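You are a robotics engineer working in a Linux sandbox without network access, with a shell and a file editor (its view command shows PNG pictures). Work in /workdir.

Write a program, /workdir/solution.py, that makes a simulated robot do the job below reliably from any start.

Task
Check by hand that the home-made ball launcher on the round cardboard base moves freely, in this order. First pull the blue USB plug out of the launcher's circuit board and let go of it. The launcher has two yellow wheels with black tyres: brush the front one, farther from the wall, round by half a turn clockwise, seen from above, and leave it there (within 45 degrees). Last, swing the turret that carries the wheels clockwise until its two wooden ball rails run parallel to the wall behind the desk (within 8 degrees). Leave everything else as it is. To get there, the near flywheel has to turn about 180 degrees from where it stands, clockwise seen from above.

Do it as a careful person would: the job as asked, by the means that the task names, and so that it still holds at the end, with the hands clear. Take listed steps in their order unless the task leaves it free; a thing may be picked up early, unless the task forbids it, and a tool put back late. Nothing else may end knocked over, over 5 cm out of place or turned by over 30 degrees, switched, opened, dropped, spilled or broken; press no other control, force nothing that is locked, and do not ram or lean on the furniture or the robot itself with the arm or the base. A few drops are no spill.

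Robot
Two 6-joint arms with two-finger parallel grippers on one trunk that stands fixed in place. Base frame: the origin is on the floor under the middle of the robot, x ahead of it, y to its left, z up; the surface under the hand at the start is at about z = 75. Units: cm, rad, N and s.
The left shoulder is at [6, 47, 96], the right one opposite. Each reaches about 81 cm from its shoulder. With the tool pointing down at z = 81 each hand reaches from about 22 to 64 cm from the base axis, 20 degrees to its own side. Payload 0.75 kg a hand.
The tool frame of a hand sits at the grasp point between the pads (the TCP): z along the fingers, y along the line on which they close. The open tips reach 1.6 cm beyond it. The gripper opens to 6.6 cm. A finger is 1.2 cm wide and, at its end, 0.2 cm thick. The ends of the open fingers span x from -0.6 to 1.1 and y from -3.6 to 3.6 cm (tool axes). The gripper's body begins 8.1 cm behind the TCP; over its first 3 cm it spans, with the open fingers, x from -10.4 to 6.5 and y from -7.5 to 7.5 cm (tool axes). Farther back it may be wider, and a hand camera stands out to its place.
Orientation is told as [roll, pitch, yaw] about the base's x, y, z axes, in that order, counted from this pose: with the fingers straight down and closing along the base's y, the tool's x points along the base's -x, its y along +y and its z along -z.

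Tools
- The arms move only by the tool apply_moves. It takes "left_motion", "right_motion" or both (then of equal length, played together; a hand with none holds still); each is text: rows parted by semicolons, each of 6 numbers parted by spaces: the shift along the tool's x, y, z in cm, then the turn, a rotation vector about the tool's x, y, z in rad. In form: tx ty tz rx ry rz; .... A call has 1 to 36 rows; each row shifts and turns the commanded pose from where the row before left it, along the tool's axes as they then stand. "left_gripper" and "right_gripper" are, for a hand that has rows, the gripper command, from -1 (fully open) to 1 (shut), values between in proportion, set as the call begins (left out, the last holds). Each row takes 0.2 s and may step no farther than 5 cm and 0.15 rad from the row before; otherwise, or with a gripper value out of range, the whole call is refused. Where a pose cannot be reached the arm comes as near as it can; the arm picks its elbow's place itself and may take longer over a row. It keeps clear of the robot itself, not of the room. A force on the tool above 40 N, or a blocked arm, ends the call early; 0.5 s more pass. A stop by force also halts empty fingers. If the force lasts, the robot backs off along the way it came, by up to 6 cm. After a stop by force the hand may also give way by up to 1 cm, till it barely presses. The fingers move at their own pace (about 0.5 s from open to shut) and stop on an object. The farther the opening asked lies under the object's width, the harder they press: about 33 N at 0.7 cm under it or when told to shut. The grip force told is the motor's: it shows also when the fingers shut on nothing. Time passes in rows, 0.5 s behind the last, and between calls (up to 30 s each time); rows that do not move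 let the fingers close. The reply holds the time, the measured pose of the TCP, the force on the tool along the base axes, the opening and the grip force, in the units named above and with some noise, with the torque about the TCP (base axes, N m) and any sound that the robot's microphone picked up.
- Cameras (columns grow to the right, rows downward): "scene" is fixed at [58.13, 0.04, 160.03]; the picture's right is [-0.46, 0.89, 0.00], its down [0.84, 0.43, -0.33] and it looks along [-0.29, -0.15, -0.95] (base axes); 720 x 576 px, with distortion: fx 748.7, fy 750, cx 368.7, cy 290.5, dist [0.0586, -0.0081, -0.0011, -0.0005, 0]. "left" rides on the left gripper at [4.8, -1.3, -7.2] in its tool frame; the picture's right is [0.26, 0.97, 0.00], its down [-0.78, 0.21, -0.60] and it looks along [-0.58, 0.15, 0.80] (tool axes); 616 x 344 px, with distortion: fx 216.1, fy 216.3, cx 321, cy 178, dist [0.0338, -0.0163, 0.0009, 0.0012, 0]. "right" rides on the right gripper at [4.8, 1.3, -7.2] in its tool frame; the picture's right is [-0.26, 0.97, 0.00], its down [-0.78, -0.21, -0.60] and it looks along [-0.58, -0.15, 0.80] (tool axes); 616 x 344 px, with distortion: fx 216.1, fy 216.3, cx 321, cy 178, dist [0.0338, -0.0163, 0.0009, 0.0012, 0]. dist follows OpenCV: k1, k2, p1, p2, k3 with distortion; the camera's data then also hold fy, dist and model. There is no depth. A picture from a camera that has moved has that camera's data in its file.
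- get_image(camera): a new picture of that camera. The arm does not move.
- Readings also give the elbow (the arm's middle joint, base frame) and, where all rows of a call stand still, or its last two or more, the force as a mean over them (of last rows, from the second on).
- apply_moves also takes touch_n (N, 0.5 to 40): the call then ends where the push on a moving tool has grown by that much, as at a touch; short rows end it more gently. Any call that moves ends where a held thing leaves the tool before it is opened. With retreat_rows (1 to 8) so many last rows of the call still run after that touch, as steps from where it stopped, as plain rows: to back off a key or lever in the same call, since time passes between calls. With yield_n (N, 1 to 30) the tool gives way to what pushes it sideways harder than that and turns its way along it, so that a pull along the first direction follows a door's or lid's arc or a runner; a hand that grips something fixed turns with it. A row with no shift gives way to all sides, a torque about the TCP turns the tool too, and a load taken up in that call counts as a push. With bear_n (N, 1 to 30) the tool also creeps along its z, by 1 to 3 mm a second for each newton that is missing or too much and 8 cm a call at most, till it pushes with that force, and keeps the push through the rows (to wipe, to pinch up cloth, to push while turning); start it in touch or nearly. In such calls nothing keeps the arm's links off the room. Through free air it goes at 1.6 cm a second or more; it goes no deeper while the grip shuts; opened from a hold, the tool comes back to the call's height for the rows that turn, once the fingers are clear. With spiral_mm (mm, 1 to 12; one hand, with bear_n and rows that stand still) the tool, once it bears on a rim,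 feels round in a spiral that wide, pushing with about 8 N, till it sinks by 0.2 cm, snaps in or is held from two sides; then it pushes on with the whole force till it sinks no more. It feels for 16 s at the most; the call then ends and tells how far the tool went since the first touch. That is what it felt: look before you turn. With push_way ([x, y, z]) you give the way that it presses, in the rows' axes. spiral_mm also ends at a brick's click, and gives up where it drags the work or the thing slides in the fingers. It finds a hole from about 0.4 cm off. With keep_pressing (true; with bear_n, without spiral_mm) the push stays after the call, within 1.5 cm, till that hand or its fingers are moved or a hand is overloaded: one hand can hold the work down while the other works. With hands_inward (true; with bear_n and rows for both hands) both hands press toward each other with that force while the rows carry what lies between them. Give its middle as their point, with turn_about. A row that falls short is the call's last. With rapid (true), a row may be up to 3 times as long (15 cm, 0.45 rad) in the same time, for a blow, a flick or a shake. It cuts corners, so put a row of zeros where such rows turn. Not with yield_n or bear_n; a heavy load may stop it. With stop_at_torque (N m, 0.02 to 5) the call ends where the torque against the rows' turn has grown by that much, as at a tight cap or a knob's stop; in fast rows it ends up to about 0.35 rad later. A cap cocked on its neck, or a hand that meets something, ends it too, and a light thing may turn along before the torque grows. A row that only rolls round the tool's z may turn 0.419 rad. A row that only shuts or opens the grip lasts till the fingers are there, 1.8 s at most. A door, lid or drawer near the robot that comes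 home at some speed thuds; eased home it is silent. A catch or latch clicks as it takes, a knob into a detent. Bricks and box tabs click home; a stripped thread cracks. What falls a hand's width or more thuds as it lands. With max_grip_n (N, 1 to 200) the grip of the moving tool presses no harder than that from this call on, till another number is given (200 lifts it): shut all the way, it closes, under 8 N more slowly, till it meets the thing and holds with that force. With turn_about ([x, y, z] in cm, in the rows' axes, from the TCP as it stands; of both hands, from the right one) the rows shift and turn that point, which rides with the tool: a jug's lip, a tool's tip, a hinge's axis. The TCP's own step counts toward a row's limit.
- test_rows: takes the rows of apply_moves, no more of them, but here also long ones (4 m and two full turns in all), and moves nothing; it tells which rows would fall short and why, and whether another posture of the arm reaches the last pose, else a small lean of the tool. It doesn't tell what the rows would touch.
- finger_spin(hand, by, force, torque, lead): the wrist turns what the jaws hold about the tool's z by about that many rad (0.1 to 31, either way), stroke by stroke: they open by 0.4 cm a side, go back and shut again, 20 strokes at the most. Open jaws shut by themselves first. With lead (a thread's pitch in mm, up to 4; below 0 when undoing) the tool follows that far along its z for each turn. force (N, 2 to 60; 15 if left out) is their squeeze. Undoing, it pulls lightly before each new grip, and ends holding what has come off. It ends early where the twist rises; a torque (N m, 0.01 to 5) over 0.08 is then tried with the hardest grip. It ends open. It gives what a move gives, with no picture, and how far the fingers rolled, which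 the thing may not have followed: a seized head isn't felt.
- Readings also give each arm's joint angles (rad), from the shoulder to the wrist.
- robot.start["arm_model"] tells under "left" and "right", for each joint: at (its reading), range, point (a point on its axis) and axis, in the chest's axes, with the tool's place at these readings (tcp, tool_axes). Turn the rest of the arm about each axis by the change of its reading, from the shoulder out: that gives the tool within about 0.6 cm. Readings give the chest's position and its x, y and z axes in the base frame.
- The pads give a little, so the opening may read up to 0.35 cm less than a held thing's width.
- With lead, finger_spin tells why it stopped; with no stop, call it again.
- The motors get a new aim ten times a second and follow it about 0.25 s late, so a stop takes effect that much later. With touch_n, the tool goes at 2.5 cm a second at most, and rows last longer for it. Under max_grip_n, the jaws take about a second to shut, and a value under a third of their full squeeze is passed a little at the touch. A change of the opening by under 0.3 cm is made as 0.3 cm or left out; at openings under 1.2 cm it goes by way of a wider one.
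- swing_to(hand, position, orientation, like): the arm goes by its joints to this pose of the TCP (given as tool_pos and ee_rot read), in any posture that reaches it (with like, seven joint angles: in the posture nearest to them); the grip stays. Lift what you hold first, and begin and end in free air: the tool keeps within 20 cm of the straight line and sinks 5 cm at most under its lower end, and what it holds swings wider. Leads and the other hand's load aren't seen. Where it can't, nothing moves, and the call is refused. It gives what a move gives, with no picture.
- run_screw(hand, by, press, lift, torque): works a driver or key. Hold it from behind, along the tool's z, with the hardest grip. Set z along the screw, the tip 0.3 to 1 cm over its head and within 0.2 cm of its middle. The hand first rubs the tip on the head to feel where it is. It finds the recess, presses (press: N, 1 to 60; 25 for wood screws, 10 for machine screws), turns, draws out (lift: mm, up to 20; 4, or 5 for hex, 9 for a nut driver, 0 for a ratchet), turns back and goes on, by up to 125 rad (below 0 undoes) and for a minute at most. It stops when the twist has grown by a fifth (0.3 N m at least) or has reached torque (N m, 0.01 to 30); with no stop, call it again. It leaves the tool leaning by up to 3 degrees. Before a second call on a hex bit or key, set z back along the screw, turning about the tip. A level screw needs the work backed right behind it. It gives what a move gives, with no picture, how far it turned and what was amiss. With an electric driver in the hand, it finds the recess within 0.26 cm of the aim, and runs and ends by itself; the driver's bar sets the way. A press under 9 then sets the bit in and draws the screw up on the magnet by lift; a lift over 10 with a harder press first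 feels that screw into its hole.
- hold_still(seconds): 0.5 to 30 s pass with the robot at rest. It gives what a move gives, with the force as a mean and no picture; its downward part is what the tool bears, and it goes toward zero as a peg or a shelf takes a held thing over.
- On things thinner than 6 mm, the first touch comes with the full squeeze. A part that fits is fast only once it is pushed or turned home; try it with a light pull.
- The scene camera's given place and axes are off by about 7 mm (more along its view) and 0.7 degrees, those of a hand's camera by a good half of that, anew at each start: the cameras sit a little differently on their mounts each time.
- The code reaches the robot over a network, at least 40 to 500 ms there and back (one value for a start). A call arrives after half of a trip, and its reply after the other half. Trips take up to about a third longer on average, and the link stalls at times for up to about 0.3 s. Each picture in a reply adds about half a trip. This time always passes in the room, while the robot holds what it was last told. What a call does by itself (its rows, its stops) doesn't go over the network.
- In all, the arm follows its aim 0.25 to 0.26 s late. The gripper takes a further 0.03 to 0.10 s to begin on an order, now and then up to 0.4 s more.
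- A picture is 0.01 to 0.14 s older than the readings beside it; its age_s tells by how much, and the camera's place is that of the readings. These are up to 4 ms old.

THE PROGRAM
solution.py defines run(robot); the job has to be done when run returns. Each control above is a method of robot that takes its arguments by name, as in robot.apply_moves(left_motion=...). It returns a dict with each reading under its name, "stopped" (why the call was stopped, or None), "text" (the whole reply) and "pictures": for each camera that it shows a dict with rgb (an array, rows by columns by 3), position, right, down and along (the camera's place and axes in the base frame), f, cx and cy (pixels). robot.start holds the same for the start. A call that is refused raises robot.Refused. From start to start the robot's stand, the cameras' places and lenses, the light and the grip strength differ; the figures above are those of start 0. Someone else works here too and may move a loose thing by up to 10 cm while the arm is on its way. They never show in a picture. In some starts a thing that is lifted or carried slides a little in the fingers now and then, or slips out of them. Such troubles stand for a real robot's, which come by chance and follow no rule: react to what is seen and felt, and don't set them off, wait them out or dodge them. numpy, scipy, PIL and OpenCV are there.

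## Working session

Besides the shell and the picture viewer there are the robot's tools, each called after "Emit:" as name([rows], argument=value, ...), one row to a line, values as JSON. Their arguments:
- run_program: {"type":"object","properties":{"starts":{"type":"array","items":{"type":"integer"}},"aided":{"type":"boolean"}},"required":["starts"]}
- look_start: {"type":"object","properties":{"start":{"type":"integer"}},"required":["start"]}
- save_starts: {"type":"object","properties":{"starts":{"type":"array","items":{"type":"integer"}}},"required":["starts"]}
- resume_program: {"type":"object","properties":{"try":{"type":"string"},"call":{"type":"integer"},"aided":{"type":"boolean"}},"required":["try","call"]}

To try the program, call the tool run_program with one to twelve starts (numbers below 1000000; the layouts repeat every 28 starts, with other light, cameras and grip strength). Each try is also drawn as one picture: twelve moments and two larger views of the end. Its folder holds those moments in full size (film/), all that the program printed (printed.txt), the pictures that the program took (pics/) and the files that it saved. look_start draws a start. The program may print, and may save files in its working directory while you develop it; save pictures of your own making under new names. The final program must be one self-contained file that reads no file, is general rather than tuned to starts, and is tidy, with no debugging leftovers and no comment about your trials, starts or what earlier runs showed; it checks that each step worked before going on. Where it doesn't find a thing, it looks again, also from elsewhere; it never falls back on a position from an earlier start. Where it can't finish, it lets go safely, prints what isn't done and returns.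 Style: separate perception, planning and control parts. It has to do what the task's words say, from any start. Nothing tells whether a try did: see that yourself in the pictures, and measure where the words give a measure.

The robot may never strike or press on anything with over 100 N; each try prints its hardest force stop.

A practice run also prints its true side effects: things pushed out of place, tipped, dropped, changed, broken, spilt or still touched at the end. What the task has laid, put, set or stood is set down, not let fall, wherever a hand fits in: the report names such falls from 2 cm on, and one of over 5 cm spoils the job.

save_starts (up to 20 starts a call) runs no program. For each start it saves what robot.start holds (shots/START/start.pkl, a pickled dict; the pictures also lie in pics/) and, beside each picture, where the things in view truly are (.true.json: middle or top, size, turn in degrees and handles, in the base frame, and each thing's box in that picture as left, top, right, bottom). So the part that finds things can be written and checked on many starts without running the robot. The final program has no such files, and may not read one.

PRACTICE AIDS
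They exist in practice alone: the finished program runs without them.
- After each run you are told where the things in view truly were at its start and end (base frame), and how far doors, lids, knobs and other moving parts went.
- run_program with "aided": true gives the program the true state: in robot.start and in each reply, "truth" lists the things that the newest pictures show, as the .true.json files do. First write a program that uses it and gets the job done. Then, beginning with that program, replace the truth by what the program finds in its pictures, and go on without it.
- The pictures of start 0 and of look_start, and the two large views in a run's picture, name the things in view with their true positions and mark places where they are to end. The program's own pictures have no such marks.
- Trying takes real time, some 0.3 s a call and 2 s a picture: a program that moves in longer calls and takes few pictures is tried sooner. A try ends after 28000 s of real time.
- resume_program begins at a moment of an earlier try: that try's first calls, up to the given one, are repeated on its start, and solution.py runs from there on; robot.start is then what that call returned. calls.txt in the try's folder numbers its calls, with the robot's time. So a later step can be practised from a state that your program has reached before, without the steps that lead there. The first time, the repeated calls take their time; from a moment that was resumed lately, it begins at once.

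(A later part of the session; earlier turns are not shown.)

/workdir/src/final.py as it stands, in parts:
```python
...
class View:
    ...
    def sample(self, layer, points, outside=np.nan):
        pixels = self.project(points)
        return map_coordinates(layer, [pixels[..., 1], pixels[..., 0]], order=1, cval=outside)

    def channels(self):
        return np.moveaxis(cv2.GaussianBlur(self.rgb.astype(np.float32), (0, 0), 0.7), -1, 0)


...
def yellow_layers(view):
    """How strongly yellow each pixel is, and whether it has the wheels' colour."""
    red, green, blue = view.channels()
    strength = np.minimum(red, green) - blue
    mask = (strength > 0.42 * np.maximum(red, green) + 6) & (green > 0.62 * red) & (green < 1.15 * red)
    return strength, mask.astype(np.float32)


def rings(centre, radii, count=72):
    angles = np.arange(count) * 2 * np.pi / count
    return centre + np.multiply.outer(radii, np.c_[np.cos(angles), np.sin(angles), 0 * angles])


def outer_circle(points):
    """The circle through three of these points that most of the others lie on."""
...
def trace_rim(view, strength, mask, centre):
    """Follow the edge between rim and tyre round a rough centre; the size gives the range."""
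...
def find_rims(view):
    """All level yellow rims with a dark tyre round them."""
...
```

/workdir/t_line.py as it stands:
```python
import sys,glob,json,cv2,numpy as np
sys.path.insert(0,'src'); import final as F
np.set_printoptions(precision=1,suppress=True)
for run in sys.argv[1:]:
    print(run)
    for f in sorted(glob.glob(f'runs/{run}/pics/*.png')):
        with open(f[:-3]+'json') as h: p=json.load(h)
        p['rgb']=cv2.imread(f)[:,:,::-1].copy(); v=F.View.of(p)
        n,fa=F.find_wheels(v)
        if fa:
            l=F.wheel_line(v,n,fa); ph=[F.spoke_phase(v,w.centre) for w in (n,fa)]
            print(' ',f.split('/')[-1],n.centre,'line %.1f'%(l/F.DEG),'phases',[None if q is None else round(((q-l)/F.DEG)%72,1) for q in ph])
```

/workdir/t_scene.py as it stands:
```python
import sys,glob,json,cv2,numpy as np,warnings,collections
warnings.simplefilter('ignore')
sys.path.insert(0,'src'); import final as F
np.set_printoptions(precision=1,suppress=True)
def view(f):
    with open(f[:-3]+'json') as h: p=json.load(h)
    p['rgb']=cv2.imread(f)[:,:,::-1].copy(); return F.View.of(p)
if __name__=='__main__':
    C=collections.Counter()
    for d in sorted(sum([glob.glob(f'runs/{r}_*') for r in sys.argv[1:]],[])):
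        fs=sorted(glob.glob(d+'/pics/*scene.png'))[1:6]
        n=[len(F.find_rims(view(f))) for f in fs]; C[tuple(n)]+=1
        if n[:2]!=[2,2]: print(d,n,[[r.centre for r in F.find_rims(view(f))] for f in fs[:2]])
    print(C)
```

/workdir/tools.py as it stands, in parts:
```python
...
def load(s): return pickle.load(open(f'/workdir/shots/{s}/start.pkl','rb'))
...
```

View /workdir/v/a.png

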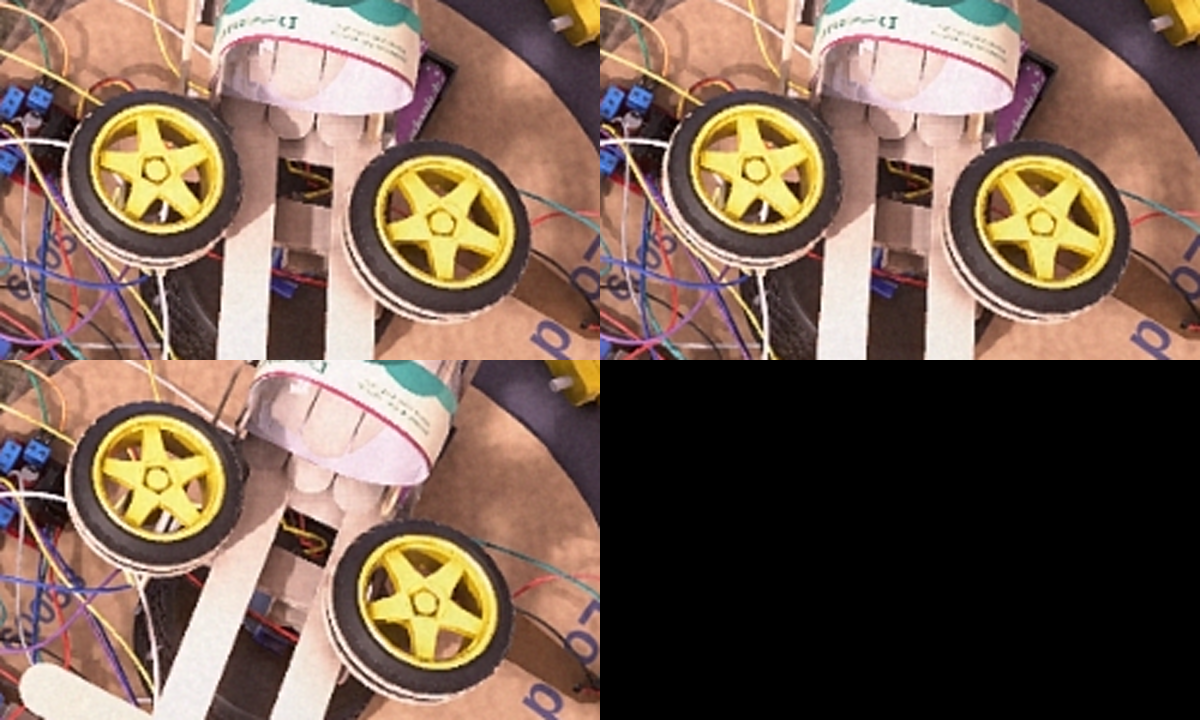

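```bash
cd /workdir && cat > t_miss.py <<'E'
import sys
from t_scene import *
v=view(sys.argv[1]); 
strength,mask=F.yellow_layers(v); grey=v.rgb.mean(2)
blobs=cv2.morphologyEx(mask.astype(np.uint8),cv2.MORPH_CLOSE,np.ones((3,3),np.uint8))
for o in cv2.findContours(blobs,cv2.RETR_EXTERNAL,cv2.CHAIN_APPROX_NONE)[0]:
    if cv2.contourArea(cv2.convexHull(o))<250: continue
    rays=v.rays(o); m,r=F.outer_circle(rays[:,:2]/-rays[:,2:]); c=v.origin+np.r_[m,-1]*F.RIM_RADIUS/r
    rim=F.trace_rim(v,strength,mask,c)
    print(cv2.boundingRect(o),c,rim and (rim.centre,len(rim.edge)))
    if rim:
        face=F.rings(rim.centre,[0.3,0.8,2.35]); print('   tyre',np.nanmedian(v.sample(grey,F.rings(rim.centre,[2.9]))),np.nanpercentile(v.sample(grey,face),70),np.nanmean(v.sample(mask,face)))
cv2.imwrite('v/a.png',cv2.resize(np.vstack([v.rgb[330:480,450:700,::-1],np.dstack([blobs*255]*3)[330:480,450:700]]),None,fx=3,fy=3,interpolation=cv2.INTER_NEAREST))
E
python t_miss.py runs/055_start71/pics/007_scene.png; python t_miss.py runs/029_start404/pics/007_scene.png; python t_miss.py runs/055_start71/pics/008_scene.png
```

```text
(609, 397, 53, 51) [64.2 12.3 83.2] (array([63.1,  9.3, 90.4]), 60)
   tyre 61.473436974738284 201.43385145150992 0.5376542
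(490, 376, 51, 46) [53.1  8.4 82.1] (array([53.1,  5.6, 90. ]), 57)
   tyre 69.62918807738987 209.37377549684848 0.27900055
(672, 305, 37, 42) [65.4 25.3 84. ] None
(573, 417, 48, 49) [63.8  6.1 84.3] (array([63.3,  4.2, 89.9]), 52)
   tyre 67.534637098808 213.37473827218594 0.040108804
(484, 388, 17, 41) [52.7  1.6 85.8] (array([53.2,  0.5, 90.3]), 51)
   tyre 73.86218305462569 215.97154351920318 0.015215297
(451, 381, 36, 28) [53.9 -0.5 93.4] (array([53.2,  0.5, 90.3]), 51)
   tyre 73.93956979432187 216.03445931382194 0.014897355
(661, 332, 33, 44) [65.4 15.2 94.1] None
(609, 397, 53, 51) [64.3 12.5 82.8] (array([63.1,  9.2, 90.5]), 61)
   tyre 61.16369662105781 201.67027088743924 0.5830727
(490, 376, 51, 47) [53.1  8.2 82.9] (array([53.1,  5.6, 90. ]), 59)
   tyre 70.48152826184925 208.73004542475473 0.3291224
(672, 305, 37, 42) [64.5 22.  90. ] None
```

View /workdir/v/a.png

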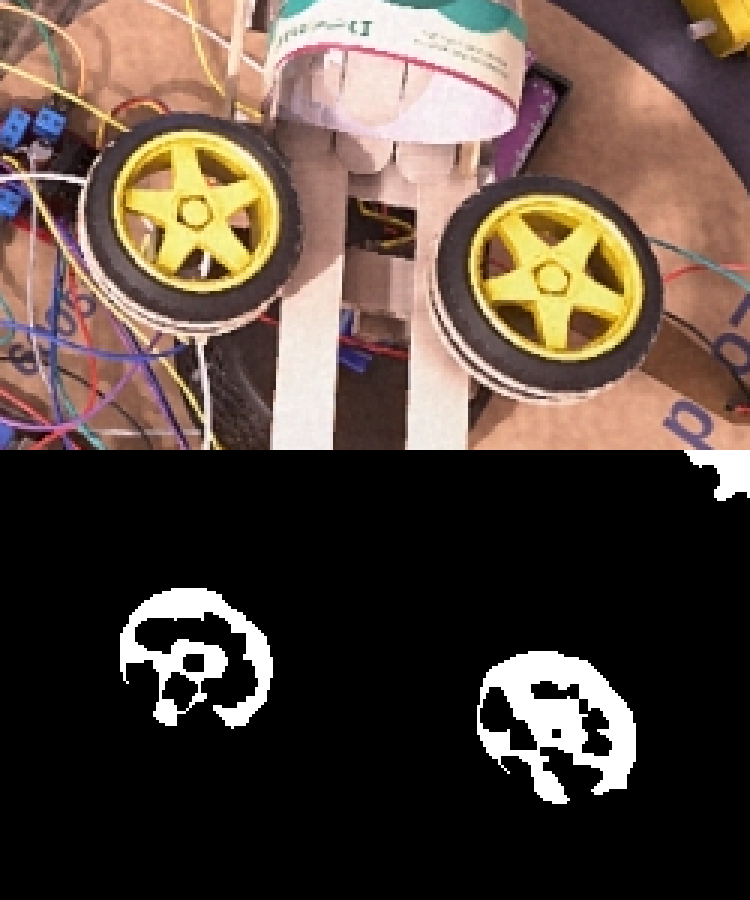

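```bash
cd /workdir && nproc && cat > t_mask.py <<'E'
import sys,os
os.environ['OMP_NUM_THREADS']='1'
from t_scene import *
from multiprocessing import Pool
cv2.setNumThreads(1)
def layers(cap):
    def f(view):
        red,green,blue=view.channels()
        strength=np.minimum(red,green)-blue
        mask=(strength>np.minimum(0.42*np.maximum(red,green)+6,cap))&(green>0.62*red)&(green<1.15*red)
        return strength,mask.astype(np.float32)
    return f
CAPS=[999,85,70,55]
def one(f):
    v=view(f); out=[]
    for c in CAPS:
        F.yellow_layers=layers(c); R=F.find_rims(v); out.append([(r.centre,len(r.edge)) for r in R])
    return out
if __name__=='__main__':
    import pickle
    fs=[]
    for d in sorted(sum([glob.glob(f'runs/{r}_*') for r in '022 025 026 029 030 038 055'.split()],[])):
        fs+=sorted(glob.glob(d+'/pics/*scene.png'))[:2]
        fs+=sorted(glob.glob(d+'/pics/*left.png'))[1:6]+sorted(glob.glob(d+'/pics/*right.png'))[1:5]+sorted(glob.glob(d+'/pics/*right.png'))[-2:]
    fs+=sorted(glob.glob('shots/*/pics/000_scene.png'))
    with Pool() as p: R=p.map(one,fs,chunksize=8)
    pickle.dump((fs,R),open('v/mask.pkl','wb'))
    for cam in('scene','left','right'):
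        for k,c in enumerate(CAPS):
            print(cam,c,sorted(collections.Counter(len(r[k]) for f,r in zip(fs,R) if f.endswith(cam+'.png')).items()))
E
time python t_mask.py
```

```text
2
scene 999 [(0, 3), (1, 25), (2, 133), (3, 5)]
scene 85 [(1, 25), (2, 134), (3, 7)]
scene 70 [(1, 23), (2, 137), (3, 6)]
scene 55 [(1, 23), (2, 133), (3, 10)]
left 999 [(0, 2), (1, 79), (2, 108), (3, 122)]
left 85 [(0, 1), (1, 77), (2, 78), (3, 155)]
left 70 [(0, 1), (1, 75), (2, 70), (3, 165)]
left 55 [(0, 1), (1, 75), (2, 78), (3, 157)]
right 999 [(0, 1), (1, 24), (2, 320), (3, 69)]
right 85 [(0, 1), (1, 22), (2, 314), (3, 77)]
right 70 [(0, 1), (1, 25), (2, 317), (3, 71)]
right 55 [(0, 1), (1, 25), (2, 350), (3, 38)]
real	1m9.966s
user	2m13.151s
sys	0m1.392s
```

```bash
cd /workdir && cat > t_mask2.py <<'E'
import pickle,numpy as np,collections,json
np.set_printoptions(precision=1,suppress=True,linewidth=170)
fs,R=pickle.load(open('v/mask.pkl','rb'))
def pair(rims):
    rims=sorted([r[0] for r in rims],key=lambda c:c[0])
    for i,n in enumerate(rims):
        for f in rims[i+1:]:
            a=f-n
            if abs(np.hypot(*a[:2])-10.5)<2.5 and abs(a[2])<4: return n,f,i
    return None
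for k,c in((1,85),(2,70)):
    D=[];C=collections.Counter();false=[]
    for f,r in zip(fs,R):
        a,b=pair(r[0]),pair(r[k]); cam=f.split('_')[-1][:-4]
        C[cam,a is not None,b is not None]+=1
        if a is not None and b is None: print('lost',c,f)
        if b is not None:
            if b[2]: print('false rim nearer',c,f,[x[0] for x in r[k]])
            for x,_ in r[k]:
                if min(np.linalg.norm(x-b[0]),np.linalg.norm(x-b[1]))>1: false.append(x-b[0])
        if a is not None and b is not None:
            d=max(np.linalg.norm(a[0]-b[0]),np.linalg.norm(a[1]-b[1])); D.append((cam!='scene',d))
            if d>0.6: print('differs',c,f,a,b)
    D=np.array(D); print(c,sorted(C.items())); print(' hand diff pct',np.round(np.percentile(D[D[:,0]==1,1],[50,90,99,100]),3),'scene',np.round(np.percentile(D[D[:,0]==0,1],[50,90,99,100]),3))
    false=np.array(false); print(' false',len(false),'min dist',np.hypot(*false[:,:2].T).min(),'x range',false[:,0].min(),false[:,0].max(),np.median(false,0))
E
python t_mask2.py; python t_line.py 029_start707 2>/dev/null | head -20
```

```text
lost 85 runs/025_start6/pics/022_right.png
differs 85 runs/026_start12/pics/025_right.png (array([53.6,  0.3, 92.5]), array([62.3,  3.7, 94.2]), 0) (array([53.6,  0.3, 92.5]), array([63.1,  4.2, 93.3]), 0)
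differs 85 runs/029_start404/pics/143_right.png (array([52.6,  1.6, 92.7]), array([60.6,  4.5, 94.6]), 0) (array([52.6,  1.7, 92.6]), array([61.8,  5.3, 93.7]), 0)
differs 85 runs/029_start808/pics/022_right.png (array([55.2,  2.8, 90.9]), array([64.7,  5.3, 91.3]), 0) (array([55.2,  2.8, 90.9]), array([65.4,  5.5, 91. ]), 0)
differs 85 runs/030_start136036/pics/025_right.png (array([53.6,  0.3, 92.6]), array([62.4,  3.9, 93.9]), 0) (array([53.6,  0.3, 92.6]), array([62.9,  4.2, 93.5]), 0)
lost 85 runs/030_start370037/pics/022_right.png
differs 85 runs/038_start50/pics/015_left.png (array([53.2,  3.6, 91.8]), array([61.5,  6.9, 93.5]), 0) (array([53.2,  3.6, 91.8]), array([62.9,  6.6, 92.7]), 0)
differs 85 runs/055_start67/pics/027_right.png (array([53.1,  2.9, 89.2]), array([64.1,  6.5, 88.1]), 0) (array([53.1,  2.9, 89.2]), array([63.2,  6.3, 88.7]), 0)
85 [(('left', False, False), 85), (('left', False, True), 2), (('left', True, True), 224), (('right', False, False), 30), (('right', False, True), 3), (('right', True, False), 2), (('right', True, True), 379), (('scene', False, False), 25), (('scene', False, True), 3), (('scene', True, True), 138)]
 hand diff pct [0.  0.  0.6 1.7] scene [0.  0.1 0.4 0.5]
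 false 237 min dist 18.148206462177694 x range 13.605481174245291 27.812115903595938 [ 22.  -11.5  -8. ]
differs 70 runs/026_start12/pics/025_right.png (array([53.6,  0.3, 92.5]), array([62.3,  3.7, 94.2]), 0) (array([53.6,  0.3, 92.5]), array([63.1,  4.2, 93.4]), 0)
differs 70 runs/026_start12/pics/030_right.png (array([52.6,  1.8, 92.5]), array([60.8,  5. , 94.3]), 0) (array([52.6,  1.8, 92.5]), array([62. ,  5.9, 93.3]), 0)
differs 70 runs/029_start202/pics/140_right.png (array([47.3,  3.8, 92.8]), array([57.5,  4.3, 93.6]), 0) (array([47.3,  3.8, 92.8]), array([56.9,  4.1, 93.9]), 0)
differs 70 runs/029_start404/pics/143_right.png (array([52.6,  1.6, 92.7]), array([60.6,  4.5, 94.6]), 0) (array([52.6,  1.7, 92.6]), array([62. ,  5.4, 93.6]), 0)
differs 70 runs/029_start404/pics/155_right.png (array([51.9,  3.5, 92.8]), array([60.1,  3.4, 95.1]), 0) (array([52. ,  3.6, 92.6]), array([61.4,  4. , 94.3]), 0)
differs 70 runs/029_start808/pics/022_right.png (array([55.2,  2.8, 90.9]), array([64.7,  5.3, 91.3]), 0) (array([55.2,  2.8, 90.9]), array([65.3,  5.5, 91. ]), 0)
differs 70 runs/030_start136036/pics/025_right.png (array([53.6,  0.3, 92.6]), array([62.4,  3.9, 93.9]), 0) (array([53.6,  0.3, 92.6]), array([62.9,  4.2, 93.4]), 0)
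differs 70 runs/038_start49/pics/025_right.png (array([53.6,  4.4, 92.6]), array([62.7,  7.8, 93.6]), 0) (array([53.7,  4.4, 92.5]), array([63.4,  8.1, 93. ]), 0)
differs 70 runs/038_start50/pics/015_left.png (array([53.2,  3.6, 91.8]), array([61.5,  6.9, 93.5]), 0) (array([53.2,  3.6, 91.8]), array([64.3,  6.3, 91.8]), 0)
70 [(('left', False, False), 84), (('left', False, True), 3), (('left', True, True), 224), (('right', False, False), 29), (('right', False, True), 4), (('right', True, True), 381), (('scene', False, False), 23), (('scene', False, True), 5), (('scene', True, True), 138)]
 hand diff pct [0.  0.1 0.8 3.3] scene [0.  0.1 0.5 0.5]
 false 242 min dist 19.52589593176135 x range 13.58869679260755 27.621501997227583 [ 21.8 -11.5  -8. ]
029_start707
  000_scene.png [52.8 -0.9 92. ] line 20.6 phases [np.float64(33.4), np.float64(58.9)]
  007_scene.png [52.8 -0.9 92.1] line 20.6 phases [np.float64(33.5), np.float64(58.8)]
  008_scene.png [52.8 -0.9 92.1] line 20.6 phases [np.float64(33.5), np.float64(58.8)]
  013_left.png [53.3  0.1 90.6] line 21.9 phases [np.float64(33.5), np.float64(58.3)]
  015_left.png [53.7  0.5 90.3] line 22.2 phases [np.float64(34.0), np.float64(58.8)]
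  018_left.png [53.8  0.4 90.3] line 22.1 phases [np.float64(33.8), np.float64(58.7)]
  020_scene.png [52.8 -0.9 92.1] line 20.6 phases [np.float64(33.5), np.float64(58.8)]
  022_right.png [52.   0.8 91.1] line 21.9 phases [np.float64(33.5), np.float64(56.1)]
  025_right.png [52.6  0.6 91.8] line 21.7 phases [np.float64(34.0), np.float64(57.8)]
  027_right.png [52.5  0.9 91.5] line 21.8 phases [np.float64(33.8), np.float64(60.0)]
  030_right.png [52.5  0.8 91.3] line 21.9 phases [np.float64(32.3), np.float64(58.8)]
  032_scene.png [52.8 -0.9 92.1] line 20.6 phases [np.float64(33.5), np.float64(58.8)]
  041_scene.png [52.8 -0.9 92.1] line 20.6 phases [np.float64(33.5), np.float64(58.9)]
  071_right.png [52.9  0.2 91.3] line 27.4 phases [np.float64(29.6), np.float64(54.9)]
  073_right.png [52.9  0.2 91.3] line 27.5 phases [np.float64(28.3), np.float64(55.4)]
  083_right.png [52.8  0.2 91.3] line 27.4 phases [np.float64(66.5), np.float64(54.5)]
  093_right.png [52.9  0.3 91.2] line 27.3 phases [np.float64(30.6), np.float64(55.1)]
  103_right.png [52.8  0.2 91.3] line 27.6 phases [np.float64(63.3), np.float64(54.7)]
  113_right.png [52.8  0.4 91.2] line 25.9 phases [np.float64(29.0), np.float64(54.6)]
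```

```bash
cd /workdir && sed -i 's/for k,c in((1,85),(2,70)):/for k,c in((3,55),):/' t_mask2.py && python t_mask2.py | grep -v differs; cat > t_face.py <<'E'
from t_scene import *
import pickle
fs,R=pickle.load(open('v/mask.pkl','rb'))
out=[]
for f,r in zip(fs,R):
    if not r[2] or not (f.endswith('007_scene.png') or 'shots' in f or hash(f)%3==0): continue
    c=min((x[0] for x in r[2]),key=lambda c:c[0]); v=view(f); s=F.yellow_layers(v)[0]
    out.append((np.nanmedian(v.sample(s,F.rings(c,[0.3,0.8,2.35]))),f))
out.sort()
for o in out[:6]: print(o)
print('...'); b=[o for o in out if 'scene' in o[1]]; print([round(float(o[0])) for o in b[:20]])
E
python t_face.py; for r in 61 67 64; do python t_line.py 055_start$r 2>/dev/null | awk '{for(i=1;i<=NF;i++) if($i=="line") printf "%s:%s ", $1,$(i+1)} END{print ""}' | sed 's/.png//g'; done
```

```text
lost 55 runs/022_start5/pics/022_right.png
lost 55 runs/025_start5/pics/022_right.png
lost 55 runs/025_start6/pics/022_right.png
lost 55 runs/026_start18/pics/022_right.png
55 [(('left', False, False), 81), (('left', False, True), 6), (('left', True, True), 224), (('right', False, False), 25), (('right', False, True), 8), (('right', True, False), 4), (('right', True, True), 377), (('scene', False, False), 23), (('scene', False, True), 5), (('scene', True, True), 138)]
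 hand diff pct [0.  0.2 1.2 4. ] scene [0.1 0.1 0.6 0.6]
 false 205 min dist 18.590337588554892 x range 13.554085926582545 26.984360836524516 [ 21.9 -11.4  -8.2]
(np.float32(75.574936), 'runs/038_start43/pics/029_right.png')
(np.float32(77.78603), 'shots/4/pics/000_scene.png')
(np.float32(79.679596), 'runs/029_start404/pics/000_scene.png')
(np.float32(79.87988), 'runs/038_start43/pics/152_right.png')
(np.float32(79.9892), 'runs/029_start404/pics/007_scene.png')
(np.float32(80.25069), 'runs/030_start33/pics/144_right.png')
...
[78, 80, 80, 80, 83, 100, 104, 104, 104, 113, 114, 114, 114, 115, 116, 116, 117, 118, 118, 119]
000_left:21.5 000_scene:19.8 007_scene:19.7 008_scene:19.7 013_left:19.4 015_left:20.1 017_left:19.6 020_scene:19.7 022_right:17.9 025_right:18.9 027_right:19.0 030_right:18.4 032_scene:19.7 043_scene:19.7 074_right:18.3 078_left:19.5 089_left:20.1 099_left:22.0 111_left:18.3 121_left:17.9 130_left:18.7 134_right:17.7 147_right:0.4 
000_scene:20.5 007_scene:20.5 008_scene:20.5 013_left:17.8 015_left:18.5 018_left:18.7 020_scene:20.5 022_right:15.4 025_right:19.0 027_right:19.9 030_right:16.8 032_scene:20.5 043_scene:20.5 078_right:16.7 082_left:18.6 093_left:18.0 104_left:20.3 116_left:18.5 128_left:19.3 138_left:18.4 142_right:16.2 154_right:-1.8 
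000_scene:20.0 007_scene:20.0 008_scene:20.0 013_left:18.4 015_left:18.4 017_left:18.5 020_scene:20.0 022_right:20.2 025_right:20.8 027_right:20.6 029_right:20.6 032_scene:20.0 042_scene:20.0 073_right:20.6 077_left:18.4 088_left:18.7 098_left:17.2 109_left:17.0 118_left:17.7 127_left:16.7 138_left:18.9 141_right:21.1 154_right:2.9 
```

```bash
cd /workdir; ls; wc -l src/final.py; sed -n 1,330p src/final.py
```

```text
chk.py
dump.py
e1.py
e2.py
e3.py
e4.py
fing.pkl
kin.py
lib0.py
lib1.py
lib2.py
lib3.py
map.pkl
notes.py
pics
reach.py
replay.py
runs
sfm.py
shots
solution.py
src
start0
t_face.py
t_lift.py
t_line.py
t_mask.py
t_mask2.py
t_miss.py
t_pull.py
t_scene.py
t_search.py
t_strokes.py
t_tidy.py
t_wire.py
tools.py
v
939 src/final.py
"""Unplug the ball launcher, brush its near flywheel round by half a turn and swing its turret.

The launcher stands loose, so the left hand holds its cardboard base down while the right hand
pulls the plug. Everything is found from the two yellow wheel rims and the plug's blue body.
Lengths are in cm, angles in rad and forces in N.
"""
from contextlib import suppress
from dataclasses import dataclass, replace

import cv2
import numpy as np
from scipy.ndimage import map_coordinates
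from scipy.optimize import least_squares
from scipy.spatial.transform import Rotation

DEG = np.pi / 180
UP = np.array([0.0, 0.0, 1.0])

# The launcher's shape. Heights count from the top of the near wheel. Turret axes: from the
# turret's pivot, x from the near wheel to the far one. Base axes: x along the plug, inward.
RIM_RADIUS = 2.53
SPOKES = 5
NEAR_WHEEL = np.array([-7.06, -0.47, 0.0])      # turret axes
WHEEL_TO_WHEEL = np.array([10.5, 0.0, 0.2])     # turret axes
CROSSBAR = np.array([-7.9, -9.07, -3.25])       # turret axes: free end of the rails' crossbar
PLUG = np.array([-9.3, -8.8, -14.65])           # base axes: middle of the seated plug
PLUG_TOP = 0.55                                 # over its middle
BARE_CARDBOARD = np.array([-8.6, 7.0, -15.65])  # base axes: left of the motor driver
TURRET_TRAVEL = 30 * DEG

# The gripper's shape, in tool axes.
FINGERTIP = np.array([-0.47, 0.0, 1.25])        # lowest corner of the shut, tilted fingers
FINGER_END_Z = 1.44
# Outline of the finger nearer to the camera and of the other: x of the end's upper corner,
# slope of the edge behind it, x of the lower corner, slope of the edge behind that.
FINGER_OUTLINES = ((0.89, 0.23, -0.14, -0.13), (0.88, 0.10, -0.05, -0.23))
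OPEN, ROUND_CROSSBAR, ROUND_PLUG, AJAR, SHUT = -1.0, -0.2, -0.1, 0.05, 1.0


class Failure(Exception):
    """A step could not be done."""


def wrap(angle, period=2 * np.pi):
    return (angle + period / 2) % period - period / 2


def turn(vector):
    return cv2.Rodrigues(np.asarray(vector, float))[0]


def turn_vector(matrix):
    return Rotation.from_matrix(matrix).as_rotvec()


def ahead(heading):
    return np.array([np.cos(heading), np.sin(heading), 0.0])


def bearing(vector):
    return np.arctan2(vector[1], vector[0])


# ------------------------------------------------------------------------------------------
# Perception
# ------------------------------------------------------------------------------------------

@dataclass
class View:
    """A picture with its lens and the pose of its camera."""
    rgb: np.ndarray
    lens: np.ndarray
    distortion: np.ndarray
    origin: np.ndarray
    axes: np.ndarray

    @classmethod
    def of(cls, picture):
        lens = np.array([[picture["f"], 0, picture["cx"]],
                         [0, picture.get("fy", picture["f"]), picture["cy"]], [0, 0, 1.0]])
        return cls(np.asarray(picture["rgb"]), lens, np.array(picture.get("dist", [0] * 5), float),
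                   np.array(picture["position"], float),
                   np.array([picture["right"], picture["down"], picture["along"]], float).T)

    def moved(self, position, rotation):
        return replace(self, origin=position + rotation @ self.origin, axes=rotation @ self.axes)

    def rays(self, pixels):
        pixels = np.asarray(pixels, float).reshape(-1, 1, 2)
        flat = cv2.undistortPoints(pixels, self.lens, self.distortion)[:, 0]
        return np.c_[flat, np.ones(len(flat))] @ self.axes.T

    def on_level(self, pixels, height):
        rays = self.rays(pixels)
        return self.origin + rays * (height - self.origin[2]) / np.minimum(rays[:, 2:], -1e-3)

    def project(self, points):
        local = (np.asarray(points, float) - self.origin) @ self.axes
        x, y = np.moveaxis(local[..., :2] / np.maximum(local[..., 2:], 1e-3), -1, 0)
        k1, k2, p1, p2, k3 = self.distortion
        r2 = np.minimum(x * x + y * y, 3.5)
        gain = 1 + r2 * (k1 + r2 * (k2 + r2 * k3))
        bent = np.stack([x * gain + 2 * p1 * x * y + p2 * (r2 + 2 * x * x),
                         y * gain + 2 * p2 * x * y + p1 * (r2 + 2 * y * y)], -1)
        return bent * np.diag(self.lens)[:2] + self.lens[:2, 2]

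    def sample(self, layer, points, outside=np.nan):
        pixels = self.project(points)
        return map_coordinates(layer, [pixels[..., 1], pixels[..., 0]], order=1, cval=outside)

    def channels(self):
        return np.moveaxis(cv2.GaussianBlur(self.rgb.astype(np.float32), (0, 0), 0.7), -1, 0)


@dataclass
class Rim:
    """A yellow wheel rim: its centre in space and the pixels of its outer edge."""
    centre: np.ndarray
    edge: np.ndarray


def yellow_layers(view):
    """How strongly yellow each pixel is, and whether it has the wheels' colour."""
    red, green, blue = view.channels()
    strength = np.minimum(red, green) - blue
    mask = (strength > 0.42 * np.maximum(red, green) + 6) & (green > 0.62 * red) & (green < 1.15 * red)
    return strength, mask.astype(np.float32)


def rings(centre, radii, count=72):
    angles = np.arange(count) * 2 * np.pi / count
    return centre + np.multiply.outer(radii, np.c_[np.cos(angles), np.sin(angles), 0 * angles])


def outer_circle(points):
    """The circle through three of these points that most of the others lie on."""
    a, b, c = points[np.random.default_rng(0).integers(len(points), size=(3, 300))]
    sides = np.stack([b - a, c - a], 1)
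    sums = np.stack([(b * b - a * a).sum(1), (c * c - a * a).sum(1)], 1) / 2
    centres = (np.linalg.pinv(sides) @ sums[..., None])[..., 0]
    radii = np.linalg.norm(a - centres, axis=1) + 1e-9
    off = np.linalg.norm(points - centres[:, None], axis=2) / radii[:, None] - 1
    votes = (abs(off) < 0.05).sum(1) - 0.3 * (off > 0.1).sum(1)
    best = np.argmax(votes * (radii < 0.8 * np.ptp(points, axis=0).max()))
    return centres[best], radii[best]


def trace_rim(view, strength, mask, centre):
    """Follow the edge between rim and tyre round a rough centre; the size gives the range."""
    for _ in range(2):
        spokes = rings(centre, np.linspace(0.75, 1.25, 51) * RIM_RADIUS).swapaxes(0, 1)
        edge = []
        for points, level, yellow in zip(spokes, view.sample(strength, spokes), view.sample(mask, spokes)):
            inside = np.flatnonzero(yellow > 0.5)
            if len(inside) < 3 or inside[-1] > 46 or np.isnan(level).any():
                continue
            first = max(inside[-1] - 18, 0)
            peak = first + level[first:inside[-1] + 1].argmax()
            half = (level[peak] + level[peak:].min()) / 2
            past = peak + np.argmax(level[peak:] < half)
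            if past > peak:
                share = (level[past - 1] - half) / (level[past - 1] - level[past])
                edge.append(points[past - 1] + share * (points[past] - points[past - 1]))
        if len(edge) < 25:
            return None
        edge = np.array(edge)
        fit = least_squares(lambda c: np.linalg.norm(edge[:, :2] - c[:2], axis=1) - c[2],
                            [*centre[:2], RIM_RADIUS], loss="cauchy", f_scale=0.05)
        edge = edge[abs(fit.fun) < 0.17]
        centre = view.origin + (np.r_[fit.x[:2], centre[2]] - view.origin) * RIM_RADIUS / fit.x[2]
    return Rim(centre, view.project(edge)) if len(edge) >= 30 else None


def find_rims(view):
    """All level yellow rims with a dark tyre round them."""
    strength, mask = yellow_layers(view)
    grey = view.rgb.mean(2)
    blobs = cv2.morphologyEx(mask.astype(np.uint8), cv2.MORPH_CLOSE, np.ones((3, 3), np.uint8))
    rims = []
    for outline in cv2.findContours(blobs, cv2.RETR_EXTERNAL, cv2.CHAIN_APPROX_NONE)[0]:
        if cv2.contourArea(cv2.convexHull(outline)) < 250:
            continue
        rays = view.rays(outline)
        if (rays[:, 2] > -0.15 * np.linalg.norm(rays, axis=1)).any():
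            continue
        middle, radius = outer_circle(rays[:, :2] / -rays[:, 2:])
        rim = trace_rim(view, strength, mask, view.origin + np.r_[middle, -1] * RIM_RADIUS / radius)
        if rim is None:
            continue
        face = rings(rim.centre, [0.3, 0.8, 2.35])
        tyre = np.nanmedian(view.sample(grey, rings(rim.centre, [2.9])))
        if (tyre < 0.75 * np.nanpercentile(view.sample(grey, face), 70)
                and np.nanmean(view.sample(mask, face)) > 0.4):
            rims.append(rim)
    return rims


def nearest_rim(views):
    return min((rim for view in views for rim in find_rims(view)), key=lambda rim: rim.centre[0], default=None)


def find_wheels(view, expected=None):
    """The near and the far wheel, or None for either. Seen alone, a wheel counts as the near one
    only where that is expected."""
    rims = sorted(find_rims(view), key=lambda rim: rim.centre[0])
    for index, near in enumerate(rims):
        for far in rims[index + 1:]:
            apart = far.centre - near.centre
            if abs(np.hypot(*apart[:2]) - WHEEL_TO_WHEEL[0]) < 2.5 and abs(apart[2]) < 4:
                return near, far
    close = [rim for rim in rims if expected is not None and np.hypot(*(rim.centre - expected)[:2]) < 5]
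    return (close[0] if close else None), None


def at_height(view, rim, height):
    """The rim's centre where its height is known better than its size tells."""
    return view.on_level(view.project(rim.centre), height)[0]


def wheel_line(view, near, far):
    """The bearing from the near wheel to the far one."""
    return bearing(at_height(view, far, near.centre[2] + WHEEL_TO_WHEEL[2]) - near.centre)


def spoke_phase(view, centre):
    """The bearing of the wheel's spokes, known up to their spacing; None if they don't show."""
    yellow = view.sample(yellow_layers(view)[0], rings(centre - 0.2 * UP, [1.3, 1.5, 1.7, 1.9], 120), 0.0)
    waves = np.fft.rfft(yellow.mean(0))
    if abs(waves[SPOKES]) < 0.4 * np.linalg.norm(waves[1:]):
        return None
    return -np.angle(waves[SPOKES]) / SPOKES


def find_plug(view, guess, heading, reach):
    """The middle of the plug within reach of a guess and at its height, or None."""
    cell = 0.05
    red, green, blue = view.channels()
    blueness = np.clip(((blue - np.maximum(red, green)) / (blue + 15) - 0.08) / 0.15, 0, 1)
    along, across = np.meshgrid(np.arange(-2.2, 2.61, cell), np.arange(-1.3, 1.31, cell), indexing="ij")
    body = (along > -1.0) & (along < 1.4) & (abs(across) < 0.65)
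    sleeve = (along <= -1.0) & (abs(across) < 0.35)
    around = ~body & (along > -1.0) | (abs(across) > 0.7)
    template = (body + 0.5 * sleeve - 0.6 * around) / body.sum()
    x, y = np.meshgrid(np.arange(-2.2 - reach, 2.61 + reach, cell),
                       np.arange(-1.3 - reach, 1.31 + reach, cell), indexing="ij")
    axes = turn(heading * UP)
    patch = view.sample(blueness, guess + np.stack([x, y, 0 * x + PLUG_TOP], -1) @ axes.T, 0.0)
    match = cv2.matchTemplate(patch.astype(np.float32), template.astype(np.float32), cv2.TM_CCORR)
    match = cv2.GaussianBlur(match, (0, 0), 2)
    best = np.unravel_index(match.argmax(), match.shape)
    if match[best] < 0.25:
        return None
    return guess + axes @ np.r_[np.array(best) * cell - reach, 0]


def wall_normal(views, wheel):
    """The bearing square to the wall, from the long level edges behind the launcher, or None."""
    bearings, weights = [], []
    for view in views:
        grey = cv2.cvtColor(view.rgb, cv2.COLOR_RGB2GRAY)
        lines = cv2.createLineSegmentDetector().detect(grey)[0]
        for ends in [] if lines is None else lines.reshape(-1, 2, 2):
            length = np.linalg.norm(ends[1] - ends[0])
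            rays = view.rays(ends)
            if length < 30 or (rays[:, 2] > -0.3 * np.linalg.norm(rays, axis=1)).any():
                continue
            a, b = view.on_level(ends, wheel[2] + BARE_CARDBOARD[2])
            normal = wrap(bearing(b - a) - np.pi / 2, np.pi)
            if min(a[0], b[0]) > wheel[0] + 20 and abs(normal) < 30 * DEG:
                bearings.append(normal)
                weights.append(length)
    bearings, weights = np.array(bearings), np.array(weights)
    if not len(bearings):
        return None
    agree = abs(bearings[:, None] - bearings) < 1.5 * DEG
    best = agree[np.argmax(agree @ weights)]
    return np.average(bearings[best], weights=weights[best]) if weights[best].sum() > 200 else None


def finger_edges(half_opening, camera_side):
    """Points along the three edges that outline each open finger, in tool axes."""
    steps = np.linspace(0.15, 1, 24)[:, None]
    edges = []
    for side, (upper_x, upper_slope, lower_x, lower_slope) in zip((camera_side, -camera_side), FINGER_OUTLINES):
        upper = np.array([upper_x, half_opening, FINGER_END_Z])
        lower = np.array([lower_x, half_opening + 0.03, FINGER_END_Z])
        edges += [points * [1, side, 1] for points in (
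            upper + steps * 2.2 * np.array([upper_slope, 0.35, -1]),
            lower + steps * 4.5 * np.array([lower_slope, 0, -1]),
            upper + (steps - 0.075) * (lower - upper))]
    return np.array(edges)


def camera_mount_shift(views, half_opening):
    """How far a hand camera sits from its stated place, from the outline of the open fingers.
    The views are in tool axes."""
    edges = finger_edges(half_opening, np.sign(views[0].origin[1]))
    slopes = []
    for view in views:
        image = cv2.GaussianBlur(np.log(view.rgb.astype(np.float32) + 20), (0, 0), 1.0)
        slopes.append([cv2.Sobel(image, cv2.CV_32F, *order) / 8 for order in ((1, 0), (0, 1))])
    best = np.zeros(3)
    for step, counts in ((0.15, (7, 7, 14)), (0.05, (3, 3, 4)), (0.015, (3, 3, 3))):
        grid = np.stack(np.meshgrid(*[np.arange(-n, n + 1) * step for n in counts]), -1).reshape(-1, 3)
        shifts = best + grid @ views[0].axes.T
        pixels = views[0].project(edges - shifts[:, None, None]).astype(np.float32)
        way = pixels[:, :, -1:] - pixels[:, :, :1]
        score = 0
        for pair in slopes:
            du, dv = [cv2.remap(slope, pixels.reshape(len(shifts), -1, 2), None, cv2.INTER_LINEAR)
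                      .reshape(*pixels.shape[:-1], 3) for slope in pair]
            across = ((du * way[..., 1:] - dv * way[..., :1]) ** 2).sum(-1)
            along = ((du * way[..., :1] + dv * way[..., 1:]) ** 2).sum(-1)
            score = score + ((across - along) / (across + along + 0.04 ** 2)).mean(2) @ ([1, 1, 0.3] * 2)
        best = shifts[np.argmax(score)]
    return best


def fit_joint_offsets(arm, shots, expected):
    """The joint offsets under which all shots show the wheels level and in one place.
    Gives the offsets, the near wheel and the wheel line, or None if the shots don't agree."""
    offsets, centre, line = arm.offsets, expected, None
    for _ in range(2):
        seen = []
        for shot in shots:
            view = arm.view(shot, offsets)
            near, far = find_wheels(view, centre)
            if near:
                seen.append((shot, near, far))
```

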